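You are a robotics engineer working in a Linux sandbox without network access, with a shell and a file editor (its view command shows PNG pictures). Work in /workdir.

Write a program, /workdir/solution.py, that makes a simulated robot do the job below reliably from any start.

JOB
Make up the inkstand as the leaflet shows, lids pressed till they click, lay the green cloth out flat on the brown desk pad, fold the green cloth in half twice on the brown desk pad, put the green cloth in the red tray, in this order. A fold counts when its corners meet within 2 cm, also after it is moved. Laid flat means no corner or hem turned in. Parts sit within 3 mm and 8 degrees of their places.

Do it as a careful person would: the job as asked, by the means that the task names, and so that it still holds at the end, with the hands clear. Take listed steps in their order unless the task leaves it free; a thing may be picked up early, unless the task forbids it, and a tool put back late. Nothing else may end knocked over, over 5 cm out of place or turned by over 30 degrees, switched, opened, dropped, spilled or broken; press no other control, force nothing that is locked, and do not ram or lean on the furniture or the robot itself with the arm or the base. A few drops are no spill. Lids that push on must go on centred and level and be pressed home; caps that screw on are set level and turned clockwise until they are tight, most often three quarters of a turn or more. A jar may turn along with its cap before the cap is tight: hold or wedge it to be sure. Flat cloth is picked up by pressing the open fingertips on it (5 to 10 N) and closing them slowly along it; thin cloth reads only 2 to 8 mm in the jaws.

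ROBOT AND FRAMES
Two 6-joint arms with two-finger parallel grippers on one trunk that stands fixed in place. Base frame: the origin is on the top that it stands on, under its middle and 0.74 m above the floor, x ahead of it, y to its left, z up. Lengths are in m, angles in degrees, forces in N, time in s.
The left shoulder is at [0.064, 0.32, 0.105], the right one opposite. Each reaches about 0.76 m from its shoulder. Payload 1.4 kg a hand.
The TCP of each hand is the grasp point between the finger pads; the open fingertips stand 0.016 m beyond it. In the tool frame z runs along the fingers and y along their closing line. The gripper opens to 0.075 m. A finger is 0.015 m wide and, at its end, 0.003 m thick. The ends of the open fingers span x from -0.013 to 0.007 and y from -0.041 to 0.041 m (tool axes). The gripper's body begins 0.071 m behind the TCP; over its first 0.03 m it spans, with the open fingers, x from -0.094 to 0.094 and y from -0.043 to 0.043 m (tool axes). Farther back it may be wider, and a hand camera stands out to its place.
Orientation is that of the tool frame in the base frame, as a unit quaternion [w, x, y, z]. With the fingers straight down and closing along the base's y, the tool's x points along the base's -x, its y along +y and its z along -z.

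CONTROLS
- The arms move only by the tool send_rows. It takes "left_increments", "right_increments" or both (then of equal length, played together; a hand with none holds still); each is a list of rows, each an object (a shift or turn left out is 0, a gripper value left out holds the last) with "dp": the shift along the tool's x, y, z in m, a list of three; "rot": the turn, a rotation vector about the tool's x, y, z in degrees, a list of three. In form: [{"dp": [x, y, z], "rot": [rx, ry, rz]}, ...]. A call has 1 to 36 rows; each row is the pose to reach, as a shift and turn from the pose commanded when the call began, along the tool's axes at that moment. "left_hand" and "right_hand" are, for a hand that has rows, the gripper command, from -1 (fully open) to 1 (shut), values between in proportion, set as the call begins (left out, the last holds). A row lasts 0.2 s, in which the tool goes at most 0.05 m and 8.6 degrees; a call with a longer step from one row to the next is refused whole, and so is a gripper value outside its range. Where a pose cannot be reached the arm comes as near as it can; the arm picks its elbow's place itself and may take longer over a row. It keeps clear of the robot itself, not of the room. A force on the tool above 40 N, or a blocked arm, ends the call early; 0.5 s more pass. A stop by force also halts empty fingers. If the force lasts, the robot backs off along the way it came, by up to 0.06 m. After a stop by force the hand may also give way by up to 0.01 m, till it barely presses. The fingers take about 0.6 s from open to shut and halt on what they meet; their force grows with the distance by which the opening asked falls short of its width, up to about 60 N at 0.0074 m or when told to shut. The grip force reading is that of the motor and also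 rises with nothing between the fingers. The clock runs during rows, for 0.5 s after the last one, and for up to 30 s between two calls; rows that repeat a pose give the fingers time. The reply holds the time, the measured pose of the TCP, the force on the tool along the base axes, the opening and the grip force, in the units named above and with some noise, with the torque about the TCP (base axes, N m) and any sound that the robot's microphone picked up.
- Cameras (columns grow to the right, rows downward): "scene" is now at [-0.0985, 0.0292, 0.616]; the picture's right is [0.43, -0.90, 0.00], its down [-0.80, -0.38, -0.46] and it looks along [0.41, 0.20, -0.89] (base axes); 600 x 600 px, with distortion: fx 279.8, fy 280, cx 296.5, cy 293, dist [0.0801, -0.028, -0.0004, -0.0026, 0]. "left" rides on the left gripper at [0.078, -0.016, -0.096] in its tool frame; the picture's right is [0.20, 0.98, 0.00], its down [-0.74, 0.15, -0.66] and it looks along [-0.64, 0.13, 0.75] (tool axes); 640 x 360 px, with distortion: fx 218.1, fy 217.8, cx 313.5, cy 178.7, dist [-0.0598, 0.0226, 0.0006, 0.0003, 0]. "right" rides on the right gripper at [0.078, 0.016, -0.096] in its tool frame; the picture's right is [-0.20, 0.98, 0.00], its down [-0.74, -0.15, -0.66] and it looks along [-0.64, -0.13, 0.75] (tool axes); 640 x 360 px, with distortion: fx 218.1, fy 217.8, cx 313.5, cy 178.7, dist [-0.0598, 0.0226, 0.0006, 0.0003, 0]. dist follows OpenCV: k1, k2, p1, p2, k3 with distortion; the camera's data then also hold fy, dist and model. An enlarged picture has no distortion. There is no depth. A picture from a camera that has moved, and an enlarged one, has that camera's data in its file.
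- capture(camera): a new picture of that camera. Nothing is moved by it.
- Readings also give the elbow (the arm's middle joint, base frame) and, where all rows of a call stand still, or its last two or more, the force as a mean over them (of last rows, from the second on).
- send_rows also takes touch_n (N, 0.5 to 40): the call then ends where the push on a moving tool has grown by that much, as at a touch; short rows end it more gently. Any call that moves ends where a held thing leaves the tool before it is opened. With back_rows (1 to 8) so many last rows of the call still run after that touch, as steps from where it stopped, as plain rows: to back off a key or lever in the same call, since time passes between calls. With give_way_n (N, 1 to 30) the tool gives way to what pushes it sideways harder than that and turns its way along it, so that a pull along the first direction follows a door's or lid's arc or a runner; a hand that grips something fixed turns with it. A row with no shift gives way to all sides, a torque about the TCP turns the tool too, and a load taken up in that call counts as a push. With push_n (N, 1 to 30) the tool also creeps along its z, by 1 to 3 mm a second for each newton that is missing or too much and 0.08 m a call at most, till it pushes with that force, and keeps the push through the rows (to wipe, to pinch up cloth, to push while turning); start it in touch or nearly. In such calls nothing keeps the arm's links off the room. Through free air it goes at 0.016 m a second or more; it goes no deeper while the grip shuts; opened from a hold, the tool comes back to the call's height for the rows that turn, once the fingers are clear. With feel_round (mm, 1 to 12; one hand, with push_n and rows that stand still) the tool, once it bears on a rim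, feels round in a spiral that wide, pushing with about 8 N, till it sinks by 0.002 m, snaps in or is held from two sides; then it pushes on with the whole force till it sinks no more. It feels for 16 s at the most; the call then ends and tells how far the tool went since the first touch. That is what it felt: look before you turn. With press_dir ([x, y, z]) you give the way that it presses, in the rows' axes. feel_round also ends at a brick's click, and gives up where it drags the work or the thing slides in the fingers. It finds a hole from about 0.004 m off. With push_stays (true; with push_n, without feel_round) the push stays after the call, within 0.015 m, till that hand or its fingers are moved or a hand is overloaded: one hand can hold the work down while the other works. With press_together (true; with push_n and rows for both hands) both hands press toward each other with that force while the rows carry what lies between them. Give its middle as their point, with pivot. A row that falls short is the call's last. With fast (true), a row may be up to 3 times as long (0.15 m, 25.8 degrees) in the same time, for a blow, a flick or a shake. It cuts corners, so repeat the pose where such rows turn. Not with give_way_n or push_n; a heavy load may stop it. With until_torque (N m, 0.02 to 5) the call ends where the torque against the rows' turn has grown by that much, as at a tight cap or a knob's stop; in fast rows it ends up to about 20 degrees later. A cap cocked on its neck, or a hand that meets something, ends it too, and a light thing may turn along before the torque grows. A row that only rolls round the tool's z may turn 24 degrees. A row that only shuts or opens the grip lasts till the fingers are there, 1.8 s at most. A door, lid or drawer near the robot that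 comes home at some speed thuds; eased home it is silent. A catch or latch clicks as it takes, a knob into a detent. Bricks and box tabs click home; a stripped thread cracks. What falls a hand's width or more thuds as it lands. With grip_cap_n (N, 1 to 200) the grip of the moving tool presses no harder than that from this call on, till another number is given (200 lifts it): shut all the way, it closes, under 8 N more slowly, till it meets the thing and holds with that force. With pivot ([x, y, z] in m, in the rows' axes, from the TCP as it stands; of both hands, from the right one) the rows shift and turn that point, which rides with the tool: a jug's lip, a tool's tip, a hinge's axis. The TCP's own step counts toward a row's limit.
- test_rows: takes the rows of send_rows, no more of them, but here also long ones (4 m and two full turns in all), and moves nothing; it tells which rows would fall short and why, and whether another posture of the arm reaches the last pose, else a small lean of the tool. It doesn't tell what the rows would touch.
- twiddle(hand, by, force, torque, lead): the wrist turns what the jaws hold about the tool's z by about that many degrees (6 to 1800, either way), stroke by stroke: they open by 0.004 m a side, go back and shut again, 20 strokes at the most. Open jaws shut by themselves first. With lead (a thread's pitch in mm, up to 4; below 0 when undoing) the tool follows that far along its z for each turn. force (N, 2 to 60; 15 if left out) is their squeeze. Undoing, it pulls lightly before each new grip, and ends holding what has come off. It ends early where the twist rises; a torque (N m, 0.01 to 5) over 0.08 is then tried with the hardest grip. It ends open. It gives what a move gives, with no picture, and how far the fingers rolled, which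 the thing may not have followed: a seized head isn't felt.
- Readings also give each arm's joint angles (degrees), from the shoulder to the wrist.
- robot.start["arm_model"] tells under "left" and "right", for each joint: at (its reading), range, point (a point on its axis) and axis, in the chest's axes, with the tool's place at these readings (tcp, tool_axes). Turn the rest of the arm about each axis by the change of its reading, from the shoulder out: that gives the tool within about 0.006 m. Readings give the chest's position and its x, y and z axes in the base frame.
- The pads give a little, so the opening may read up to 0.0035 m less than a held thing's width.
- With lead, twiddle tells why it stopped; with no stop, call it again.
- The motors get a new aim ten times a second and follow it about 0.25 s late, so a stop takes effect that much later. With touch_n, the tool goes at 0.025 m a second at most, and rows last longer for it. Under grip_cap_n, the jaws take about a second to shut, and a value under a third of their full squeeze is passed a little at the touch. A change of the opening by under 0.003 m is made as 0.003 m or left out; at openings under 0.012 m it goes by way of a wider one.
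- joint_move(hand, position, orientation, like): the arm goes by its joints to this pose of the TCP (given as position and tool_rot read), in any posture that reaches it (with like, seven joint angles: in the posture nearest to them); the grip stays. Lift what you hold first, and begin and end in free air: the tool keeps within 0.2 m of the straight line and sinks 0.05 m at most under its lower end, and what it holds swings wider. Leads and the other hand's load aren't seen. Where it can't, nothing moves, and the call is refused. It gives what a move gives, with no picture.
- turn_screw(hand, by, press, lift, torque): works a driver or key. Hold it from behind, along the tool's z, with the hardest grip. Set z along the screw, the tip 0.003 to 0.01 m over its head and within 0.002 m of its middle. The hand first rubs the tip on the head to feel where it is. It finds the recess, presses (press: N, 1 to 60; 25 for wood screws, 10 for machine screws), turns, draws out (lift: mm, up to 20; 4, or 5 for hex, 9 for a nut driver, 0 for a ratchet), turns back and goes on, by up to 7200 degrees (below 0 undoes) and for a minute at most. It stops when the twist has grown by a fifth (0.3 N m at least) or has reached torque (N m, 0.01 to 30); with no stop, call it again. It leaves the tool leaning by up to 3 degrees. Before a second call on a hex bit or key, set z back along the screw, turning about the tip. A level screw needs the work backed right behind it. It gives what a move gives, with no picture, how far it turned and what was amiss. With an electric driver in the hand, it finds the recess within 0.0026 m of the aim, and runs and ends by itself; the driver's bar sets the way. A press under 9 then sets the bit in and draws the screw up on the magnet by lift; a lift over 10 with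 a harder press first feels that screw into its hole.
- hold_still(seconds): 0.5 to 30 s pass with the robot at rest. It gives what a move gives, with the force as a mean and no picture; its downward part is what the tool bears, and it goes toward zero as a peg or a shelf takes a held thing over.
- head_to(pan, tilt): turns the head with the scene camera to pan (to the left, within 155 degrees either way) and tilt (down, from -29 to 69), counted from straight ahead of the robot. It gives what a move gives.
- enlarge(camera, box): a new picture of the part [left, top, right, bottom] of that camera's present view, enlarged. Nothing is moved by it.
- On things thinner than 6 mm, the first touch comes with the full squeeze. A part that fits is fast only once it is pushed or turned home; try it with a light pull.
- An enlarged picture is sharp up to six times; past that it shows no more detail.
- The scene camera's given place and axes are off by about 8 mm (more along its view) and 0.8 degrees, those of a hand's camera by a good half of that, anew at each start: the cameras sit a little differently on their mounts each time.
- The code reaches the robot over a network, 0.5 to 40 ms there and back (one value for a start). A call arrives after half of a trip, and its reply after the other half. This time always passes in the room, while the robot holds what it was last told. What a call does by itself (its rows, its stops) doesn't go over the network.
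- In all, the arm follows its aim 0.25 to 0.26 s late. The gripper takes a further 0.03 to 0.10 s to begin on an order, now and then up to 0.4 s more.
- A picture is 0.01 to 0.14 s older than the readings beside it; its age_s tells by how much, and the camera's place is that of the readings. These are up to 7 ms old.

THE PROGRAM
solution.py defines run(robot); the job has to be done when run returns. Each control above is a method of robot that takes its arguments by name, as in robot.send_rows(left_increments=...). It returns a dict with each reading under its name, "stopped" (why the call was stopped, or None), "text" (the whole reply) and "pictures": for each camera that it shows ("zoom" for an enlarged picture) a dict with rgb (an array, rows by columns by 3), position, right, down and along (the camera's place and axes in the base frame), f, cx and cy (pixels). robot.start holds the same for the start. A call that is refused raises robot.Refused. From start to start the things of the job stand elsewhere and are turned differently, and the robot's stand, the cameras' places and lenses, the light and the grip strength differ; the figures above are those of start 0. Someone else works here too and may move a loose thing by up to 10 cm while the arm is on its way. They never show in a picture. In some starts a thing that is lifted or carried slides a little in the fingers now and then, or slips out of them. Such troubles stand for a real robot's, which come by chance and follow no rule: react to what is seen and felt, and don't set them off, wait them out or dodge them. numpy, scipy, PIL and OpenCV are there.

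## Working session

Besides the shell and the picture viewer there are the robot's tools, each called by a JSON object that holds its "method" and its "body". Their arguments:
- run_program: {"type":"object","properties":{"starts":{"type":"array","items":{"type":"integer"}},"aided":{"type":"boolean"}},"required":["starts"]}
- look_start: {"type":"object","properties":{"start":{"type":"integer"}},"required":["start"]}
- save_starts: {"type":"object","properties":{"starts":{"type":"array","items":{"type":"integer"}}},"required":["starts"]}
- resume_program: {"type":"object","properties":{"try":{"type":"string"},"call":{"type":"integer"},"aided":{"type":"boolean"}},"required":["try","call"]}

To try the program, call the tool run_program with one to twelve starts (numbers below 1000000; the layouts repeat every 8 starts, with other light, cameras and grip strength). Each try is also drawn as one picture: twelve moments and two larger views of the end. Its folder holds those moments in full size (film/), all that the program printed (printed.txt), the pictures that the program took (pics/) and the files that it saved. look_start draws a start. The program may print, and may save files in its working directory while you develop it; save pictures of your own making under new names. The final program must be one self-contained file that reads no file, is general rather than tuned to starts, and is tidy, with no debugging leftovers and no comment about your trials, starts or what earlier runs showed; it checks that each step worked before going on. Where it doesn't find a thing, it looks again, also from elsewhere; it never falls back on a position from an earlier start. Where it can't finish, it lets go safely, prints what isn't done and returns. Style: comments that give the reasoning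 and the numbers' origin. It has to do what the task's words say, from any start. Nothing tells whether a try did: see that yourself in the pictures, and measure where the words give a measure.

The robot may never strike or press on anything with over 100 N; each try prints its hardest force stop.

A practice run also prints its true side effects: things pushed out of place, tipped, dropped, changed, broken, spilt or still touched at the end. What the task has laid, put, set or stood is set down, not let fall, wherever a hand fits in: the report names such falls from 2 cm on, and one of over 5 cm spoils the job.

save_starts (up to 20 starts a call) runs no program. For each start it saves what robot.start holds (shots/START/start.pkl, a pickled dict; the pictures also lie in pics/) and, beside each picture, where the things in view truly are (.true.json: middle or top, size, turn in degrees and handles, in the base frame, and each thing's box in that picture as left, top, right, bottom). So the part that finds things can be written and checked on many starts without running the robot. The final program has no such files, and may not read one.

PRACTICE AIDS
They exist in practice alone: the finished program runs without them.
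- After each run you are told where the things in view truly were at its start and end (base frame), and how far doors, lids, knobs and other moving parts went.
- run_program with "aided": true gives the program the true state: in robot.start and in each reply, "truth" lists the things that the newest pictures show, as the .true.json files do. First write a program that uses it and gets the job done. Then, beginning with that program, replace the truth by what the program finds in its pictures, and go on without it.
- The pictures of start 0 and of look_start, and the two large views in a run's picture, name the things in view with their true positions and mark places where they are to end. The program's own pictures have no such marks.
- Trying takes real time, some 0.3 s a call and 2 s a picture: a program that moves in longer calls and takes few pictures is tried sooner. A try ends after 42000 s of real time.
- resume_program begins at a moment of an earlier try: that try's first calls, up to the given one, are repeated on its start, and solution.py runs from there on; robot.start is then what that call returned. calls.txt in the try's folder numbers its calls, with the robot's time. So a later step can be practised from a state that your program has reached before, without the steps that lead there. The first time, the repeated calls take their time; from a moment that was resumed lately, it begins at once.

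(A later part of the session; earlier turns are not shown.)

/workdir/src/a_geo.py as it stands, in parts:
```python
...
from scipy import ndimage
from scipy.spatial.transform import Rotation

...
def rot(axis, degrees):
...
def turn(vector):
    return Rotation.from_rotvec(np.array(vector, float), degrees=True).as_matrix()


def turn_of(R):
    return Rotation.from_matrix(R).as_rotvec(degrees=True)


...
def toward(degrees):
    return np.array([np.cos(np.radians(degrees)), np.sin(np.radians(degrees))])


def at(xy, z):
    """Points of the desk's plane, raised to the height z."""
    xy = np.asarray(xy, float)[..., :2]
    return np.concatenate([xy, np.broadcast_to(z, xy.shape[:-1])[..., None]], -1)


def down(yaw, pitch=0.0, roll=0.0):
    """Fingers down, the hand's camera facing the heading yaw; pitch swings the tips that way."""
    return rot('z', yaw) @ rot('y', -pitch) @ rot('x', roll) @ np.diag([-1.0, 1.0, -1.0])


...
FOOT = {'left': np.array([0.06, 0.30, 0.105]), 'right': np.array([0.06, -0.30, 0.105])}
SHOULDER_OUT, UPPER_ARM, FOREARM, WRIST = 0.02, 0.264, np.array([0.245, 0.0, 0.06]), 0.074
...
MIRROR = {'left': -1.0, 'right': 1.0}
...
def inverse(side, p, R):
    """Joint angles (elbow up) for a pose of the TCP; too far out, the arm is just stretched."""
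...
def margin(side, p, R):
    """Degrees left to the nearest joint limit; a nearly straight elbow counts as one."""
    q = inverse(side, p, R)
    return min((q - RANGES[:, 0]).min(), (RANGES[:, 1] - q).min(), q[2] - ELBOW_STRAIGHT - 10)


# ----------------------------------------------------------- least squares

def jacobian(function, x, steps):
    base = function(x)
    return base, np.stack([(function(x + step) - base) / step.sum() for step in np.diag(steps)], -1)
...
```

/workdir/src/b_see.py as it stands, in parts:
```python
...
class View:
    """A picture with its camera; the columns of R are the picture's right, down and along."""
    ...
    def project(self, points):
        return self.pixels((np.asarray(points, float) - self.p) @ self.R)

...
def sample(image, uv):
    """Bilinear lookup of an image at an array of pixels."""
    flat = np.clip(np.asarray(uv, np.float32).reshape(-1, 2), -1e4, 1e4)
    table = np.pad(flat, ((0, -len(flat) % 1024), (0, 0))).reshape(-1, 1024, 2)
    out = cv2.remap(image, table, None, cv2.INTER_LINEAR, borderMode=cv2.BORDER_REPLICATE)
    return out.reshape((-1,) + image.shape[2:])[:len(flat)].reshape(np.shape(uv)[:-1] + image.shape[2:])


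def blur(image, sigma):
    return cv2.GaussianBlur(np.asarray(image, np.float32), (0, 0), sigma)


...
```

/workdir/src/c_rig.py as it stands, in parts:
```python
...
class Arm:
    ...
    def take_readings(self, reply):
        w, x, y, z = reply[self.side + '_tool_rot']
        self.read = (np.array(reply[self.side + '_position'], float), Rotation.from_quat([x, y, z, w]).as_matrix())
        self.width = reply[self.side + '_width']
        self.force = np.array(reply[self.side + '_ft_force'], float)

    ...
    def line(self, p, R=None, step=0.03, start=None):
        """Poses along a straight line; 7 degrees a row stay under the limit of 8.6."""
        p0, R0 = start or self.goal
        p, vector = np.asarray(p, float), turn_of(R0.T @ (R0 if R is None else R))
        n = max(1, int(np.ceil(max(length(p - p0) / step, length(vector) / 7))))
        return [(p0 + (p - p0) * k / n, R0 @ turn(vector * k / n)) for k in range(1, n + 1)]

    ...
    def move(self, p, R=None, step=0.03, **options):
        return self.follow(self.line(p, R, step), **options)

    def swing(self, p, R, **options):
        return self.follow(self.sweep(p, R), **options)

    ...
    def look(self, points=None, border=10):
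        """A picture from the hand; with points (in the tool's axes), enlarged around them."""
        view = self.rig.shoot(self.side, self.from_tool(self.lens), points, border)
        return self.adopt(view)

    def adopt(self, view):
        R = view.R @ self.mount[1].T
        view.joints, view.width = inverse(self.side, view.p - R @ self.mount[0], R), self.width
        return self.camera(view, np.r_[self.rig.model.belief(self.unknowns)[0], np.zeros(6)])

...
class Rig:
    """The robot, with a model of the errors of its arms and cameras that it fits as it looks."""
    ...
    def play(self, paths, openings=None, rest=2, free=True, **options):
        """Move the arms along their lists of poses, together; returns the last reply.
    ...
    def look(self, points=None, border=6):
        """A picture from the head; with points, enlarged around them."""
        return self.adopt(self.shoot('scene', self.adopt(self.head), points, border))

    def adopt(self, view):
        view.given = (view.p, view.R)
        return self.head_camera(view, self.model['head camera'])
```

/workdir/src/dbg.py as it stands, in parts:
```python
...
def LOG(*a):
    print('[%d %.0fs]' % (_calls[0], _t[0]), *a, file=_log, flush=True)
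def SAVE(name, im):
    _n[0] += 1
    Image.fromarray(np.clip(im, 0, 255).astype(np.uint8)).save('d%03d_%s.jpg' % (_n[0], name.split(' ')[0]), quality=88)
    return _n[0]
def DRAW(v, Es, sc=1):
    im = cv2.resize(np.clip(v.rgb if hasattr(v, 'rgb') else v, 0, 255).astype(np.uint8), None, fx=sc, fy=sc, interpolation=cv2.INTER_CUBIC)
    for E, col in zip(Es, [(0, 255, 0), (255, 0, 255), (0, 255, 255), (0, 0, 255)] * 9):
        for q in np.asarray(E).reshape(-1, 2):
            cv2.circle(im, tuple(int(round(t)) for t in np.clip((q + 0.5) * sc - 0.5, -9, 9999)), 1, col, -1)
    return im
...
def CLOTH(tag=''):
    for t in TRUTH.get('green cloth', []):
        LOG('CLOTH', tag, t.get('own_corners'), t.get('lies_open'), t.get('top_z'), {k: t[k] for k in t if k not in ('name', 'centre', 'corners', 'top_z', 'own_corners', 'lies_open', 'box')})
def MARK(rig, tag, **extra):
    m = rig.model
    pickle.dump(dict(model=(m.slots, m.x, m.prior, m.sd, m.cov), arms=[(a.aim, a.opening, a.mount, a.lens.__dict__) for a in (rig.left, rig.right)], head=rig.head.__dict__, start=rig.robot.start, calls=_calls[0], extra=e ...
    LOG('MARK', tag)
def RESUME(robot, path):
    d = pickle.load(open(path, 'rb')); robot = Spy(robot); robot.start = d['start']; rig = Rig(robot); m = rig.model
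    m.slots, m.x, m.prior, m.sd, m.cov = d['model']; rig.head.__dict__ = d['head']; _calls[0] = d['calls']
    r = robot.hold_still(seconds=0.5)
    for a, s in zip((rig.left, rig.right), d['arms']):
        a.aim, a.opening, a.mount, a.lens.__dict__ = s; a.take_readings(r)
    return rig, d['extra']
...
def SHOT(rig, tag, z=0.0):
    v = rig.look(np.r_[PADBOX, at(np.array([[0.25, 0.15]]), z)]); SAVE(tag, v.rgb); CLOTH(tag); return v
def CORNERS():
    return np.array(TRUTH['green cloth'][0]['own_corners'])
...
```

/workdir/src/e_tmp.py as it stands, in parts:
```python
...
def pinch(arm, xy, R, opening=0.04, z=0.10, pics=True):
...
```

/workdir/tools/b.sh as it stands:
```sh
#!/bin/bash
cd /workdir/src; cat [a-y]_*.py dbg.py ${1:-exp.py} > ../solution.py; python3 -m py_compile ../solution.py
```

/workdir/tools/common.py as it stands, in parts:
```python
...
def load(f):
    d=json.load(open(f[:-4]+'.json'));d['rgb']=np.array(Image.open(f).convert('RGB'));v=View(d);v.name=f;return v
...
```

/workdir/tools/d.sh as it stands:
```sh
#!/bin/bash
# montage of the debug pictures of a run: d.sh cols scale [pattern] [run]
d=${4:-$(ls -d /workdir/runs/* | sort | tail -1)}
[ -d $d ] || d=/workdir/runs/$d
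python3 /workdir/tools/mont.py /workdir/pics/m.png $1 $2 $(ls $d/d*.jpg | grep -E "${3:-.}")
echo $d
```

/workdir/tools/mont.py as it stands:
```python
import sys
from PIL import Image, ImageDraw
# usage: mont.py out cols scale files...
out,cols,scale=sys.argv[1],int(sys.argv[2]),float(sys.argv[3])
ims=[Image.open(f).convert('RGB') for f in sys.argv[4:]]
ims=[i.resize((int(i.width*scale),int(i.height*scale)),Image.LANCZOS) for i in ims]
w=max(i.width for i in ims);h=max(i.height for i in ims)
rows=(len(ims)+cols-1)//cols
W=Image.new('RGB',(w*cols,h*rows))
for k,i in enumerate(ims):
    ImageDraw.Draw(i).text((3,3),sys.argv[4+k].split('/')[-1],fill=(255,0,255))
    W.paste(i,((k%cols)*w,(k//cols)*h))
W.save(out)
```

```bash
cd /workdir && d=$(tools/d.sh 3 1); cut -c1-1100 $d/log.txt; tail -1 $d/calls.txt
```

```text
[66 96s] CLOTH a [[0.317, 0.246, 0.368], [0.328, 0.265, 0.132], [0.239, 0.275, 0.025], [0.336, 0.302, 0.16]] 0.11 0.4 {}
[68 100s] CLOTH b [[0.289, 0.054, 0.194], [0.325, 0.159, 0.002], [0.246, 0.287, 0.003], [0.318, 0.182, 0.012]] 0.24 0.213 {}
[70 103s] CLOTH c [[0.299, -0.101, 0.063], [0.316, 0.149, 0.002], [0.253, 0.286, 0.001], [0.331, 0.155, 0.003]] 0.41 0.079 {}
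[71 105s] 0 0 (0.2, 31, "left hand would fall short: row 2 (row 2: the arm would meet the robot's body; short by 0.014 m and 0.0 degrees; no clear posture reaches the last pos") (0.18, 30, "left hand would fall short: row 2 (row 2: the arm would meet the robot's body; short by 0.032 m and 0.0 degrees; no clear posture reaches the last pos") (0.16, 28, "left hand would fall short: row 2 (row 2: the arm would meet the robot's body; short by 0.052 m and 0.0 degrees; no clear posture reaches the last pos") (0.145, 26, "left hand would fall short: row 2 (row 2: the arm would meet the robot's body; short by 0.067 m and 0.0 degrees; no clear posture reaches the last pos") (0.13, 23, "left hand would fall short: row 2 (row 2: the arm would meet the robot's body; short by 0.081 m and 0.0 degrees; no clear posture reaches the last pos") (0.12, 22, "left hand would fall short: row 2 (row 2: the arm would meet the robot's body; short by 0.092 m and 0.0 degrees; no clear posture reaches the last pos")
[71 105s] 0 15 (0.2, 23, 'every row is in reach') (0.18, 23, 'every row is in reach') (0.16, 23, "left hand would fall short: row 2 (row 2: the arm would meet the robot's body; short by 0.027 m and 5.0 degrees; no clear posture reaches the last pos") (0.145, 22, "left hand would fall short: row 2 (row 2: the arm would meet the robot's body; short by 0.046 m and 7.0 degrees; no clear posture reaches the last pos") (0.13, 22, "left hand would fall short: row 2 (row 2: the arm would meet the robot's body; short by 0.064 m and 8.0 degrees; no clear posture reaches the last pos") (0.12, 21, "left hand would fall short: row 2 (row 2: the arm would meet the robot's body; short by 0.075 m and 9.0 degrees; no clear posture reaches the last pos")
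[71 105s] 0 30 (0.2, 14, 'every row is in reach') (0.18, 15, 'every row is in reach') (0.16, 16, 'every row is in reach') (0.145, 17, 'every row is in reach') (0.13, 18, "left hand would fall short: row 2 (row 2: the arm would meet the robot's body; short by 0.025 m and 7.0 degrees; no clear posture reaches the last pos") (0.12, 18, "left hand would fall short: row 2 (row 2: the arm would meet the robot's body; short by 0.041 m and 11.0 degrees; no clear posture reaches the last po")
[71 105s] 0 45 (0.2, 4, 'every row is in reach') (0.18, 7, 'every row is in reach') (0.16, 9, 'every row is in reach') (0.145, 11, 'every row is in reach') (0.13, 12, 'every row is in reach') (0.12, 13, 'every row is in reach')
[71 105s] -90 0 (0.2, 28, 'every row is in reach') (0.18, 26, "left hand would fall short: row 2 (row 2: the arm would meet the robot's body; short by 0.007 m and 0.0 degrees; no clear posture reaches the last pos") (0.16, 23, "left hand would fall short: row 2 (row 2: the arm would meet the robot's body; short by 0.028 m and 0.0 degrees; no clear posture reaches the last pos") (0.145, 20, "left hand would fall short: row 2 (row 2: the arm would meet the robot's body; short by 0.042 m and 0.0 degrees; no clear posture reaches the last pos") (0.13, 18, "left hand would fall short: row 2 (row 2: the arm would meet the robot's body; short by 0.057 m and 0.0 degrees; no clear posture reaches the last pos") (0.12, 16, "left hand would fall short: row 2 (row 2: the arm would meet the robot's body; short by 0.067 m and 0.0 degrees; no clear posture reaches the last pos")
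[71 105s] -90 15 (0.2, 20, 'every row is in reach') (0.18, 20, 'every row is in reach') (0.16, 19, "left hand would fall short: row 2 (row 2: the arm would meet the robot's body; short by 0.009 m and 1.0 degrees; no clear posture reaches the last pos") (0.145, 18, "left hand would fall short: row 2 (row 2: the arm would meet the robot's body; short by 0.027 m and 4.0 degrees; no clear posture reaches the last pos") (0.13, 16, "left hand would fall short: row 2 (row 2: the arm would meet the robot's body; short by 0.043 m and 7.0 degrees; no clear posture reaches the last pos") (0.12, 15, "left hand would fall short: row 2 (row 2: the arm would meet the robot's body; short by 0.055 m and 8.0 degrees; no clear posture reaches the last pos")
[71 105s] -90 30 (0.2, 11, 'every row is in reach') (0.18, 12, 'every row is in reach') (0.16, 12, 'every row is in reach') (0.145, 12, 'every row is in reach') (0.13, 12, "left hand would fall short: row 2 (row 2: the arm would meet the robot's body; short by 0.022 m and 6.0 degrees; no clear posture reaches the last pos") (0.12, 12, "left hand would fall short: row 2 (row 2: the arm would meet the robot's body; short by 0.035 m and 10.0 degrees; no clear posture reaches the last po")
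[71 105s] -90 45 (0.2, 1, 'every row is in reach') (0.18, 3, 'every row is in reach') (0.16, 5, 'every row is in reach') (0.145, 6, 'every row is in reach') (0.13, 7, 'every row is in reach') (0.12, 8, "left hand would fall short: row 2 (row 2: the arm would meet the robot's body; short by 0.012 m and 5.0 degrees; no clear posture reaches the last pos")
[71 105s] 90 0 (0.2, 27, 'every row is in reach') (0.18, 24, "left hand would fall short: row 2 (row 2: the arm would meet the robot's body; short by 0.015 m and 0.0 degrees; no clear posture reaches the last pos") (0.16, 21, "left hand would fall short: row 2 (row 2: the arm would meet the robot's body; short by 0.034 m and 0.0 degrees; no clear posture reaches the last pos") (0.145, 18, "left hand would fall short: row 2 (row 2: the arm would meet the robot's body; short by 0.049 m and 0.0 degrees; no clear posture reaches the last pos") (0.13, 15, "left hand would fall short: row 2 (row 2: the arm would meet the robot's body; short by 0.063 m and 0.0 degrees; no clear posture reaches the last pos") (0.12, 12, "left hand would fall short: row 2 (row 2: the arm would meet the robot's body; short by 0.074 m and 0.0 degrees; no clear posture reaches the last pos")
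[71 105s] 90 15 (0.2, 20, 'every row is in reach') (0.18, 19, 'every row is in reach') (0.16, 17, "left hand would fall short: row 2 (row 2: the arm would meet the robot's body; short by 0.015 m and 3.0 degrees; no clear posture reaches the last pos") (0.145, 16, "left hand would fall short: row 2 (row 2: the arm would meet the robot's body; short by 0.034 m and 5.0 degrees; no clear posture reaches the last pos") (0.13, 15, "left hand would fall short: row 2 (row 2: the arm would meet the robot's body; short by 0.049 m and 6.0 degrees; no clear posture reaches the last pos") (0.12, 13, "left hand would fall short: row 2 (row 2: the arm would meet the robot's body; short by 0.06 m and 7.0 degrees; no clear posture reaches the last pose")
[71 105s] 90 30 (0.2, 11, 'every row is in reach') (0.18, 11, 'every row is in reach') (0.16, 12, 'every row is in reach') (0.145, 12, "left hand would fall short: row 2 (row 2: the arm would meet the robot's body; short by 0.006 m and 2.0 degrees; no clear posture reaches the last pos") (0.13, 12, "left hand would fall short: row 2 (row 2: the arm would meet the robot's body; short by 0.027 m and 7.0 degrees; no clear posture reaches the last pos") (0.12, 11, "left hand would fall short: row 2 (row 2: the arm would meet the robot's body; short by 0.04 m and 11.0 degrees; no clear posture reaches the last pos")
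[71 105s] 90 45 (0.2, 1, 'every row is in reach') (0.18, 3, 'every row is in reach') (0.16, 5, 'every row is in reach') (0.145, 6, 'every row is in reach') (0.13, 7, "left hand would fall short: row 2 (row 2: the arm would meet the robot's body; short by 0.006 m and 2.0 degrees; no clear posture reaches the last pos") (0.12, 7, "left hand would fall short: row 2 (row 2: the arm would meet the robot's body; short by 0.017 m and 7.0 degrees; no clear posture reaches the last pos")
[72 108s] MARK kite
144 108.5 s send_rows
```

View /workdir/pics/m.png

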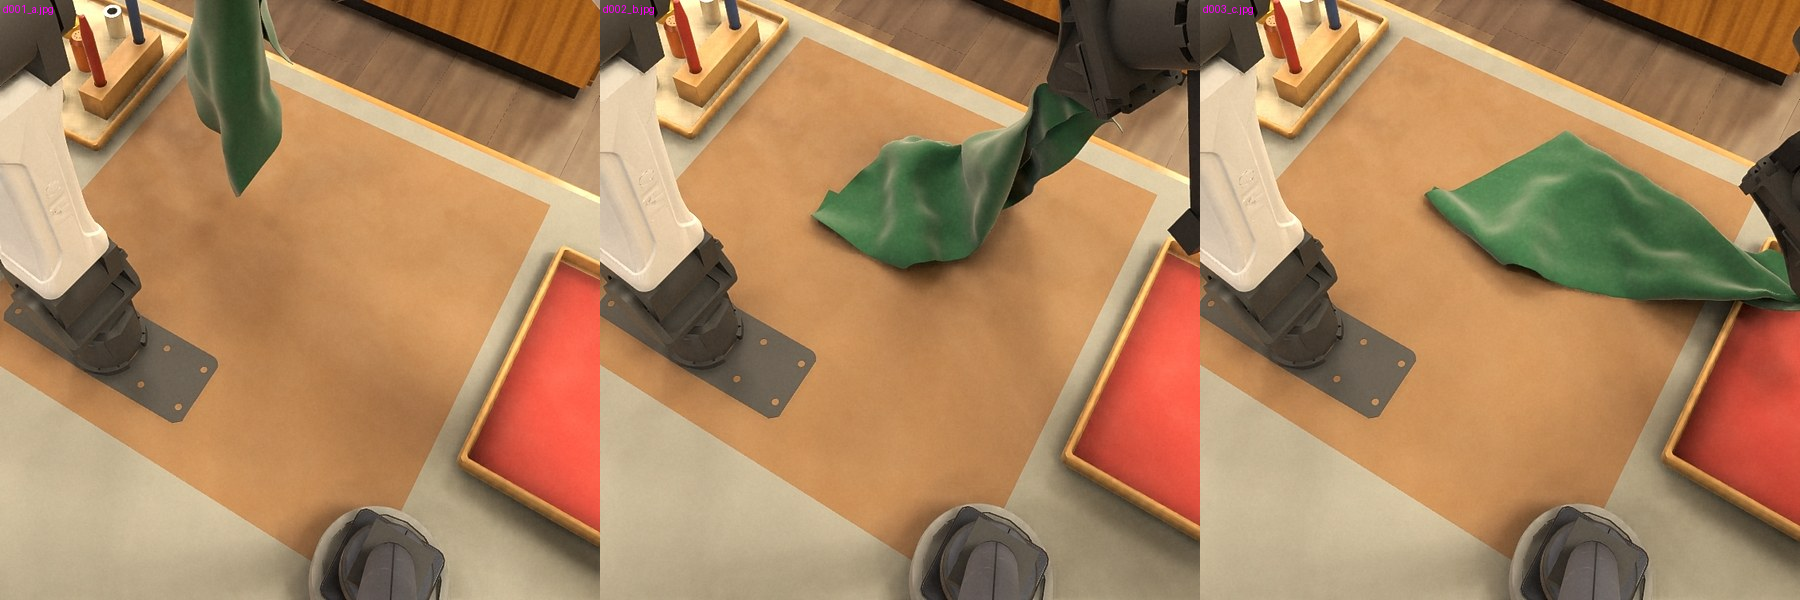

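```bash
cd /workdir
cat > src/exp.py <<'EOF'
def both(rig, a, b, step=0.025, **o):
    L, R = rig.left, rig.right
    n = max(len(L.line(*a, step)), len(R.line(*b, step)))
    def ln(arm, e):
        p0, R0 = arm.goal; v = turn_of(R0.T @ e[1])
        return [(p0 + (e[0] - p0) * k / n, R0 @ turn(v * k / n)) for k in range(1, n + 1)]
    P = {L: ln(L, a), R: ln(R, b)}
    LOG('margins', [int(min(arm.margin(*q) for q in p)) for arm, p in P.items()])
    r = rig.play(P, **o); LOG('F', L.force, R.force, L.width, R.width); return r
def run(robot):
    rig, _ = RESUME(robot, '/workdir/runs/010_start0/mark_cal.pkl'); L, R = rig.left, rig.right
    v = rig.look(at(np.array([[0.12, 0.13], [0.29, 0.15], [0.12, 0.31], [0.28, 0.26]]), 0.02)); SAVE('zoom', DRAW(v, [[], v.project(CORNERS())]))
    R.swing([0.36, -0.03, 0.17], down(50, 25))
    pinch(R, [0.260, 0.166], down(55, 22), 0.04)
    R.move([0.33, 0.09, 0.05], down(55, 15), step=0.02)
    SHOT(rig, 'a')
    c = CORNERS()[3]
    L.swing([0.25, 0.45, 0.2], down(20, 25))
    L.swing([0.2, 0.2, 0.17], down(-45, 5))
    pinch(L, c[:2] + 0.025 * toward(60), down(-30, 0), 0.04)
    both(rig, ([0.15, 0.08, 0.15], down(-45, 0)), ([0.36, 0.08, 0.15], down(45, 20)))
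    SHOT(rig, 'b', 0.15)
    both(rig, ([0.36, 0.25, 0.30], down(-30, 45) @ rot('z', 60)), ([0.43, 0.04, 0.30], down(40, 50) @ rot('z', 40)))
    SAVE('c', rig.look().rgb); CLOTH('c')
    both(rig, ([0.47, 0.275, 0.28], down(0, 40) @ rot('z', 90)), ([0.47, 0.045, 0.28], down(40, 45) @ rot('z', 60)))
    SAVE('d', rig.look(np.array([[0.47, 0.35, 0], [0.47, -0.03, 0.3], [0.47, 0.35, 0.3], [0.47, -0.03, 0.]])).rgb); CLOTH('d')
    MARK(rig, 'hang')
EOF
tools/b.sh
```

```text
(no output)
```

{"method": "resume_program", "body": {"try": "010_start0", "call": 46, "aided": true}}

```text
start 0: the program ran to its end; ended at 101 s after 25 calls; force stops 0; side effects: signing cloth is still touched; picture: runs/013_start0/film.png
truly, at the start (base frame, m): inkstand base middle [0.11, 0.538, 0.015], turned 94.0 degrees; inkwell middle [0.278, 0.631, 0.027], turned 97.0 degrees; pen socket middle [0.375, 0.525, 0.022], turned 92.0 degrees; desk pen middle [0.355, 0.474, 0.066], turned 92.0 degrees; inkwell middle [0.35, 0.634, 0.027], turned 88.0 degrees; pen socket middle [0.259, 0.522, 0.022], turned 92.0 degrees; desk pen middle [0.283, 0.471, 0.066], turned 92.0 degrees; sand shaker middle [0.317, 0.524, 0.028], turned 92.0 degrees; inkwell lid middle [0.351, 0.574, 0.015], turned 92.0 degrees; inkwell lid middle [0.279, 0.571, 0.015], turned 92.0 degrees; green cloth middle [0.185, 0.217, 0.025], its own corners [[0.276, 0.157, 0.006], [0.256, 0.236, 0.001], [0.128, 0.3, 0.001], [0.152, 0.144, 0.001]], 18% lying open; brown desk pad top [0.2, 0.215, 0.0], turned 90.0 degrees; red tray inside top [0.235, -0.137, 0.005], turned 90.0 degrees; inkstand leaflet middle [-0.139, 0.569, 0.133], turned 78.0 degrees; red tray middle [0.235, -0.137, 0.011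], turned 90.0 degrees; inkstand parts tray middle [0.316, 0.558, 0.019], turned 92.0 degrees
truly, at the end (base frame, m): inkstand base middle [0.11, 0.538, 0.015], turned 94.0 degrees; desk pen middle [0.355, 0.474, 0.066], turned 92.0 degrees; green cloth middle [0.426, 0.076, 0.086], its own corners [[0.453, 0.055, 0.279], [0.485, 0.039, -0.02], [0.254, 0.128, 0.001], [0.475, -0.024, 0.037]], 26% lying open; brown desk pad top [0.2, 0.215, 0.0], turned 90.0 degrees; red tray inside top [0.235, -0.137, 0.005], turned 90.0 degrees; inkstand parts tray middle [0.316, 0.558, 0.019], turned 92.0 degrees; red tray middle [0.235, -0.137, 0.011], turned 90.0 degrees
```

```bash
cd /workdir && d=$(tools/d.sh 3 1); cut -c1-300 $d/log.txt; tail -1 $d/calls.txt
```

```text
[51 77s] low [0.2595 0.1669 0.01  ] [ 0.3 -0.1  1.3]
[52 79s] pressed [0.2598 0.1674 0.0048] [1.  3.  9.7]
[54 82s] shut [0.2601 0.172  0.0043] [0.  0.7 9.7] 0.002
[57 84s] CLOTH a [[0.323, 0.073, 0.045], [0.318, 0.183, 0.001], [0.173, 0.252, 0.001], [0.2, 0.095, 0.001]] 0.21 0.081 {}
[60 91s]    >> send_rows ['left hand out of reach, approached as far as the arm can: row 1 (row 1: the arm would meet the other arm; short by 0.025 m and 4.0 degrees)']
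[61 92s]    >> send_rows ['left hand out of reach, approached as far as the arm can: row 1 (row 1: the arm would meet the other arm; short by 0.014 m and 1.0 degrees)']
[61 92s] low [0.2002 0.2035 0.1533] [-0.9  0.6 -1.2]
[62 93s]    >> send_rows ["left hand out of reach, approached as far as the arm can: row 1 (row 1: the arm would meet the robot's body; short by 0.0 m and 0.0 degrees)"]
[62 93s] pressed [0.2002 0.2035 0.1533] [-0.7  1.7 -1.9]
[64 95s]    >> send_rows ["left hand out of reach, approached as far as the arm can: row 2 (row 2: the arm would meet the robot's body; short by 0.0 m and 0.0 degrees)"]
[64 95s] shut [0.1999 0.2039 0.1524] [0.8 0.1 0.3] 0.0
[65 95s] margins [2, 8]
[66 95s]    >> send_rows ['left hand out of reach, approached as far as the arm can: row 1 (row 1: the arm would meet the other arm; short by 0.012 m and 1.0 degrees)', 'right hand out of reach, approached as far as the arm can: row 1 (row 1: the arm would meet the other arm; short by 0.01 m and 1.0
[66 95s] F [ 0.8 -1.3  1.7] [-1.6 -1.3 -0.2] 0.0 0.002
[67 95s] CLOTH b [[0.323, 0.073, 0.045], [0.318, 0.183, 0.001], [0.173, 0.252, 0.001], [0.2, 0.095, 0.001]] 0.21 0.081 {}
[67 95s] margins [2, 25]
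[68 99s]    >> send_rows ['stops so far: 1']
[68 99s] F [-0.7 -0.1 -2.6] [-3.5 -1.6 -2.6] 0.0 0.002
[69 99s] CLOTH c [[0.412, 0.046, 0.295], [0.474, 0.026, 0.001], [0.248, 0.132, 0.001], [0.424, -0.025, 0.048]] 0.21 0.301 {}
[69 99s] margins [22, 7]
[70 101s]    >> send_rows ['stops so far: 1']
[70 101s] F [-2.9  1.2 -2. ] [-3.4 -1.8 -3.7] 0.0 0.002
[71 101s] CLOTH d [[0.453, 0.055, 0.279], [0.485, 0.039, -0.02], [0.254, 0.128, 0.001], [0.475, -0.024, 0.037]] 0.26 0.28 {}
[71 101s] MARK hang
71 100.6 s enlarge
```

View /workdir/pics/m.png

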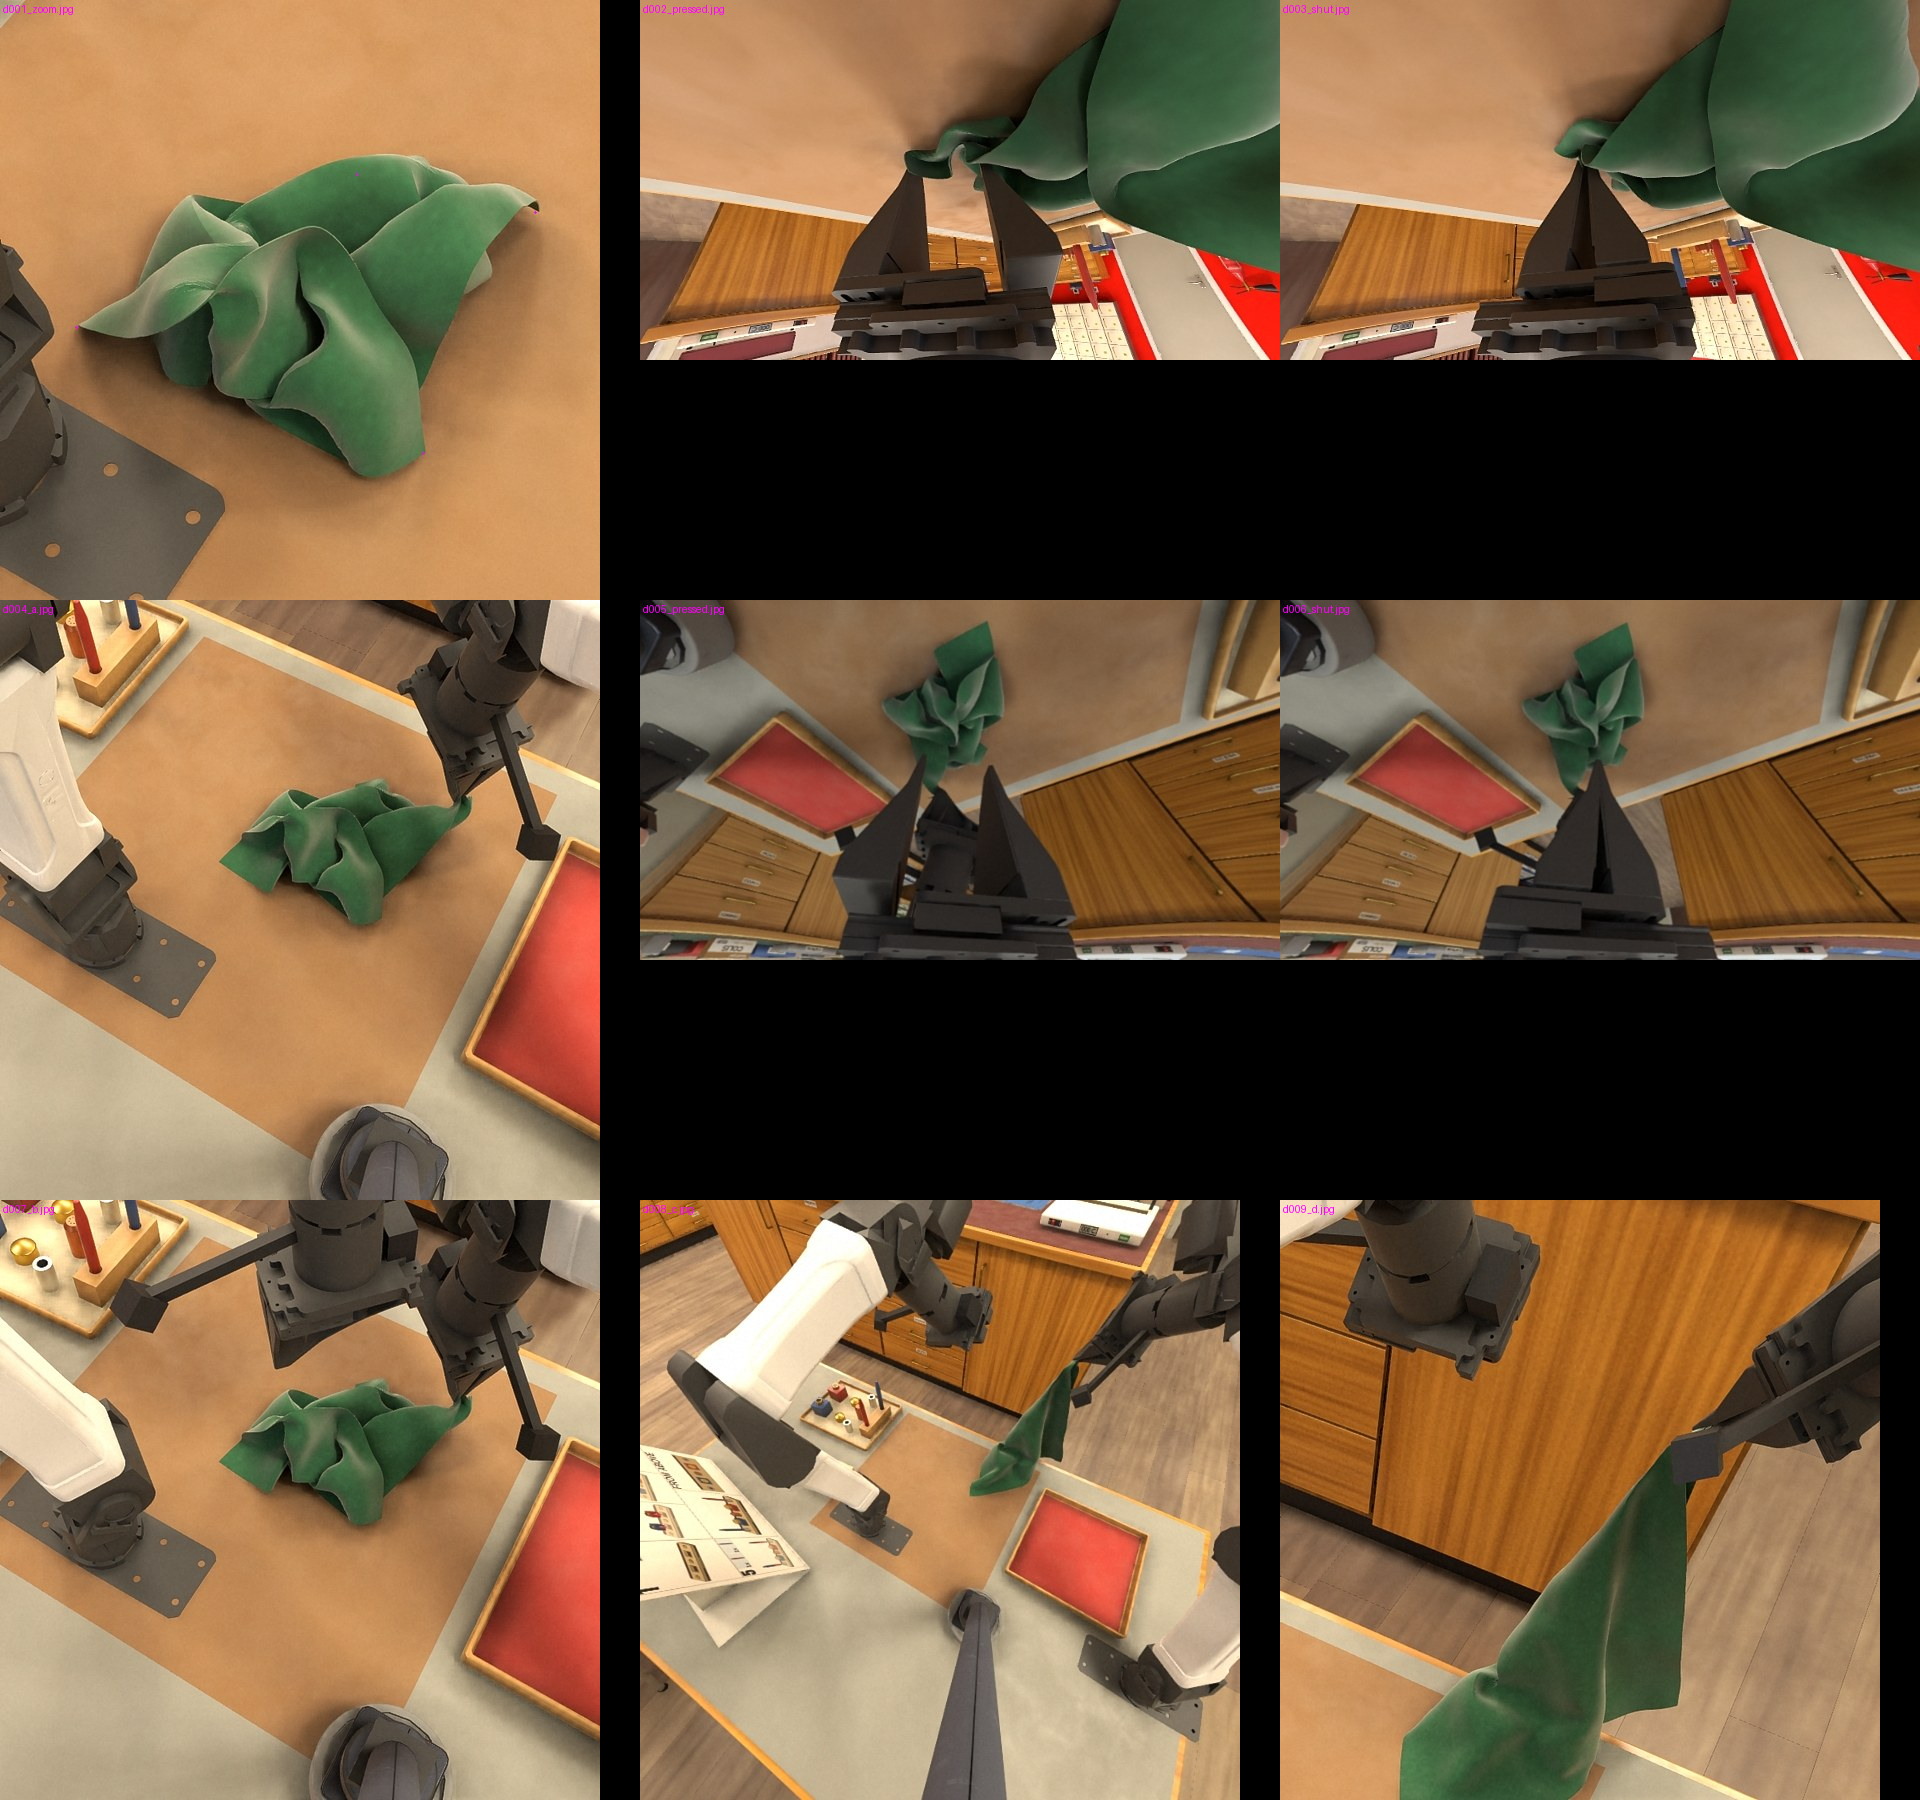

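```bash
cd /workdir && cat > tools/lib.py <<'EOF'
import glob, os, pickle, json, sys
os.makedirs('/tmp/w', exist_ok=True); os.chdir('/tmp/w')
for f in sorted(glob.glob('/workdir/src/[a-y]_*.py')) + ['/workdir/src/dbg.py']:
    exec(compile(open(f).read(), f, 'exec'))
def loadpic(path):
    d = json.load(open(path[:-4] + '.json')); d['rgb'] = np.array(Image.open(path).convert('RGB')); return d
class Fake:
    Refused = Exception
    def __init__(s, start): s.start = start
def offline(mark):
    d = pickle.load(open('/workdir/runs/' + mark, 'rb')); rig = Rig(Fake(d['start'])); m = rig.model
    m.slots, m.x, m.prior, m.sd, m.cov = d['model']; rig.head.__dict__ = d['head']
    for a, s in zip((rig.left, rig.right), d['arms']):
        a.aim, a.opening, a.mount, a.lens.__dict__ = s; a.read = a.aim
    return rig, d['extra']
def show(ims, cols, name='m'):
    h = max(i.shape[0] for i in ims); w = max(i.shape[1] for i in ims); rows = -(-len(ims) // cols)
    W = np.zeros((h * rows, w * cols, 3), np.uint8)
    for k, i in enumerate(ims):
        i = np.clip(i, 0, 255); i = np.dstack([i] * 3) if i.ndim == 2 else i
        W[k // cols * h:k // cols * h + i.shape[0], k % cols * w:k % cols * w + i.shape[1]] = i
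    Image.fromarray(W).save('/workdir/pics/%s.png' % name)
EOF
cat runs/013_start0/pics/048_zoom.json; cat > /tmp/t.py <<'EOF'
exec(open('/workdir/tools/lib.py').read())
for s in range(16):
    st = pickle.load(open('/workdir/shots/%d/start.pkl' % s, 'rb')); v = View(st['pictures']['scene'])
    L = np.log(blur(v.rgb, 1) + 8)
    out = []
    for c, r in (([0.19, 0.21, 0.04], 0.03), ([0.33, 0.1, 0], 0.06), ([-0.12, 0.2, 0], 0.04), ([0.06, 0.22, 0], 0.012)):
        P = np.array(c) + np.random.uniform(-r, r, (400, 3)) * [1, 1, 0]; q = sample(L, v.project(P))
        out.append('%s g-r %s g-b %.2f' % (np.exp(np.median(q, 0)).astype(int) - 8, np.round(np.percentile(q[:, 1] - q[:, 0], [5, 50, 95]), 2), np.median(q[:, 1] - q[:, 2])))
    print(s, ' | '.join(out))
EOF
python3 /tmp/t.py
```

```text
0 [60 91 57] g-r [0.11 0.38 0.46] g-b 0.43 | [209 152  96] g-r [-0.31 -0.3  -0.3 ] g-b 0.43 | [187 171 140] g-r [-0.09 -0.08 -0.08] g-b 0.19 | [99 90 75] g-r [-0.19 -0.09 -0.08] g-b 0.15
1 [40 58 37] g-r [0.07 0.32 0.45] g-b 0.42 | [163 113  73] g-r [-0.35 -0.34 -0.33] g-b 0.40 | [112 100  81] g-r [-0.13 -0.11 -0.1 ] g-b 0.18 | [71 63 54] g-r [-0.12 -0.11 -0.1 ] g-b 0.13
2 [36 56 32] g-r [0.18 0.36 0.48] g-b 0.48 | [145 102  61] g-r [-0.34 -0.33 -0.32] g-b 0.47 | [119 108  81] g-r [-0.1  -0.09 -0.08] g-b 0.26 | [66 59 46] g-r [-0.3  -0.11 -0.08] g-b 0.22
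3 [53 82 58] g-r [0.15 0.39 0.48] g-b 0.31 | [183 136  96] g-r [-0.29 -0.28 -0.27] g-b 0.32 | [191 177 156] g-r [-0.08 -0.07 -0.07] g-b 0.12 | [87 81 77] g-r [-0.07 -0.06 -0.05] g-b 0.05
4 [47 73 54] g-r [0.17 0.39 0.53] g-b 0.26 | [170 131  96] g-r [-0.26 -0.25 -0.24] g-b 0.29 | [136 133 123] g-r [-0.03 -0.02 -0.02] g-b 0.07 | [76 74 72] g-r [-0.03 -0.03 -0.02] g-b 0.02
5 [47 82 55] g-r [0.17 0.49 0.55] g-b 0.36 | [182 141  96] g-r [-0.25 -0.24 -0.06] g-b 0.36 | [162 160 141] g-r [-0.02 -0.01 -0.  ] g-b 0.12 | [83 79 70] g-r [-0.13 -0.05 -0.01] g-b 0.10
6 [43 68 43] g-r [0.14 0.4  0.48] g-b 0.40 | [156 112  72] g-r [-0.32 -0.31 -0.3 ] g-b 0.40 | [134 124 103] g-r [-0.08 -0.07 -0.07] g-b 0.17 | [71 65 57] g-r [-0.09 -0.07 -0.06] g-b 0.12
7 [47 77 53] g-r [0.15 0.42 0.53] g-b 0.35 | [171 130  91] g-r [-0.26 -0.26 -0.24] g-b 0.33 | [133 129 113] g-r [-0.04 -0.02 -0.02] g-b 0.12 | [77 75 70] g-r [-0.03 -0.02 -0.01] g-b 0.06
8 [52 81 54] g-r [0.13 0.4  0.5 ] g-b 0.36 | [183 138  95] g-r [-0.28 -0.27 -0.26] g-b 0.35 | [160 152 132] g-r [-0.06 -0.05 -0.04] g-b 0.14 | [82 78 72] g-r [-0.06 -0.05 -0.03] g-b 0.08
9 [53 88 62] g-r [0.2  0.48 0.55] g-b 0.33 | [189 149 107] g-r [-0.23 -0.22 -0.22] g-b 0.31 | [152 151 136] g-r [-0.03 -0.01 -0.01] g-b 0.10 | [88 87 83] g-r [-0.05 -0.02 -0.01] g-b 0.04
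10 [37 56 36] g-r [0.12 0.39 0.49] g-b 0.39 | [140 100  66] g-r [-0.33 -0.32 -0.31] g-b 0.38 | [118 108  90] g-r [-0.09 -0.08 -0.07] g-b 0.17 | [67 61 54] g-r [-0.16 -0.08 -0.06] g-b 0.10
11 [49 78 50] g-r [0.1  0.41 0.49] g-b 0.39 | [182 134  90] g-r [-0.3  -0.29 -0.26] g-b 0.37 | [142 132 112] g-r [-0.07 -0.06 -0.06] g-b 0.16 | [82 76 69] g-r [-0.07 -0.06 -0.06] g-b 0.09
12 [50 78 50] g-r [0.15 0.42 0.49] g-b 0.41 | [175 129  84] g-r [-0.3  -0.29 -0.28] g-b 0.40 | [149 139 117] g-r [-0.08 -0.07 -0.07] g-b 0.16 | [80 72 62] g-r [-0.19 -0.08 -0.07] g-b 0.12
13 [43 71 47] g-r [0.13 0.44 0.51] g-b 0.37 | [167 124  85] g-r [-0.29 -0.28 -0.27] g-b 0.35 | [145 137 119] g-r [-0.06 -0.05 -0.04] g-b 0.13 | [76 71 66] g-r [-0.06 -0.05 -0.04] g-b 0.07
14 [26 45 28] g-r [0.16 0.42 0.53] g-b 0.39 | [109  79  51] g-r [-0.3  -0.29 -0.28] g-b 0.38 | [96 90 75] g-r [-0.06 -0.06 -0.05] g-b 0.16 | [50 46 40] g-r [-0.24 -0.08 -0.05] g-b 0.13
15 [63 90 56] g-r [0.13 0.35 0.43] g-b 0.44 | [247 173 105] g-r [-0.35 -0.34 -0.33] g-b 0.47 | [240 212 169] g-r [-0.12 -0.12 -0.05] g-b 0.22 | [120 105  88] g-r [-0.14 -0.12 -0.09] g-b 0.16cat: runs/013_start0/pics/048_zoom.json: No such file or directory
```

```bash
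cd /workdir && ls runs/013_start0/pics | tail -6 && python3 - <<'EOF'
import re
s=open('/workdir/src/a_geo.py').read()
s=s.replace('''

# ----------------------------------------------------------- least squares
''','''

def chain(a, b, n):
    """A row of n balls (x, y, z, radius) from the ball a to the ball b."""
    return np.linspace(np.asarray(a, float), np.asarray(b, float), n)


def gap(balls, others):
    """The least distance between two sets of balls."""
    return (cdist(balls[:, :3], others[:, :3]) - balls[:, 3:] - others[:, 3]).min() if len(others) else 1.0


def hand_balls(side, p, R, opening):
    """Balls that fill the gripper and its camera, laid over their pictures from the head."""
    camera_y, jaw = MIRROR[side] * 0.016, opening / 2
    balls = [chain([0.078, camera_y, -0.096, 0.020], [0.078, camera_y, -0.096, 0.020], 1),
             chain([0.055, camera_y, -0.108, 0.010], [0.0, 0.0, -0.135, 0.010], 4),
             chain([-0.044, 0, -0.115, 0.036], [-0.044, 0, -0.175, 0.042], 3)]
    for s in (-1, 1):
        balls += [chain([-0.005, s * 0.028, -0.086, 0.017], [-0.080, s * 0.028, -0.086, 0.017], 5),
                  chain([0.001, s * (jaw + 0.003), 0.004, 0.005], [-0.004, s * (jaw + 0.014), -0.055, 0.014], 6),
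                  chain([-0.012, s * (jaw + 0.003), -0.016, 0.004], [-0.045, s * (jaw + 0.008), -0.062, 0.010], 4)]
    balls = np.concatenate(balls)
    return np.c_[balls[:, :3] @ R.T + p, balls[:, 3]]


def link_balls(side, p, R):
    """Balls that fill an arm: first its foot and upper arm, then its forearm."""
    q = inverse(side, p, R)
    plane = rot('z', MIRROR[side] * q[0])
    shoulder = FOOT[side] + plane[:, 0] * SHOULDER_OUT
    elbow = shoulder + plane @ rot('y', q[1]) @ [0, 0, UPPER_ARM]
    wrist = elbow + plane @ rot('y', q[1] + q[2] - 90) @ FOREARM
    return (np.r_[chain([*FOOT[side][:2], 0.02, 0.046], [*FOOT[side][:2], 0.08, 0.052], 3),
                  chain([*shoulder, 0.040], [*elbow, 0.040], 9)], chain([*elbow, 0.045], [*wrist, 0.040], 8))


# ----------------------------------------------------------- least squares
''').replace("from scipy.spatial.transform","from scipy.spatial.distance import cdist\nfrom scipy.spatial.transform")
open('/workdir/src/a_geo.py','w').write(s)
EOF
cat > /tmp/t.py <<'EOF'
exec(open('/workdir/tools/lib.py').read())
rig,_ = offline('013_start0/mark_hang.pkl')
fs = sorted(glob.glob('/workdir/runs/013_start0/pics/*_zoom.png')); print(fs)
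def dr(v, B):
    im = v.rgb.astype(np.uint8).copy()
    im = np.clip(im*1.4,0,255).astype(np.uint8)
    for b in B:
        d = (b[:3]-v.p)@v.R[:,2]; cv2.circle(im, tuple(int(t) for t in v.project(b[:3])), int(b[3]/d*v.f[0]), (0,255,255), 1)
    return im
ims=[]
v = rig.adopt(View(loadpic(fs[-1])))
ims.append(dr(v, np.concatenate([hand_balls(a.side,*a.pose,0) for a in (rig.left, rig.right)])))
v = rig.adopt(View(loadpic(fs[-2])))
Rl = down(-45,5); Rr=down(55,15)
ims.append(dr(v, np.r_[hand_balls('left',np.array([0.2,0.2,0.17]),Rl,0), hand_balls('right',np.array([0.33,0.09,0.05]),Rr,0), link_balls('left',np.array([0.2,0.2,0.17]),Rl)[0]]))
st=rig.robot.start
v = rig.adopt(View(st['pictures']['scene']))
for a in (rig.left, rig.right): a.take_readings(st)
ims.append(dr(v, np.concatenate([np.concatenate([hand_balls(a.side,*a.pose,0.075),*link_balls(a.side,*a.pose)]) for a in (rig.left, rig.right)]+[chain([0,0,0.02,0.05],[0,0,0.02,0.05],1),chain([0,0,0.05,0.025],[-0.09,0,0.5,0.025],9)])))
show(ims,3)
print(st['pictures']['scene']['position'], rig.head.p)
EOF
python3 /tmp/t.py
```

```text
083_zoom.json
083_zoom.png
085_scene.json
085_scene.png
087_zoom.json
087_zoom.png
['/workdir/runs/013_start0/pics/059_zoom.png', '/workdir/runs/013_start0/pics/071_zoom.png', '/workdir/runs/013_start0/pics/083_zoom.png', '/workdir/runs/013_start0/pics/087_zoom.png']
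[-0.0985  0.0292  0.616 ] [-0.0978  0.0358  0.6194]
```

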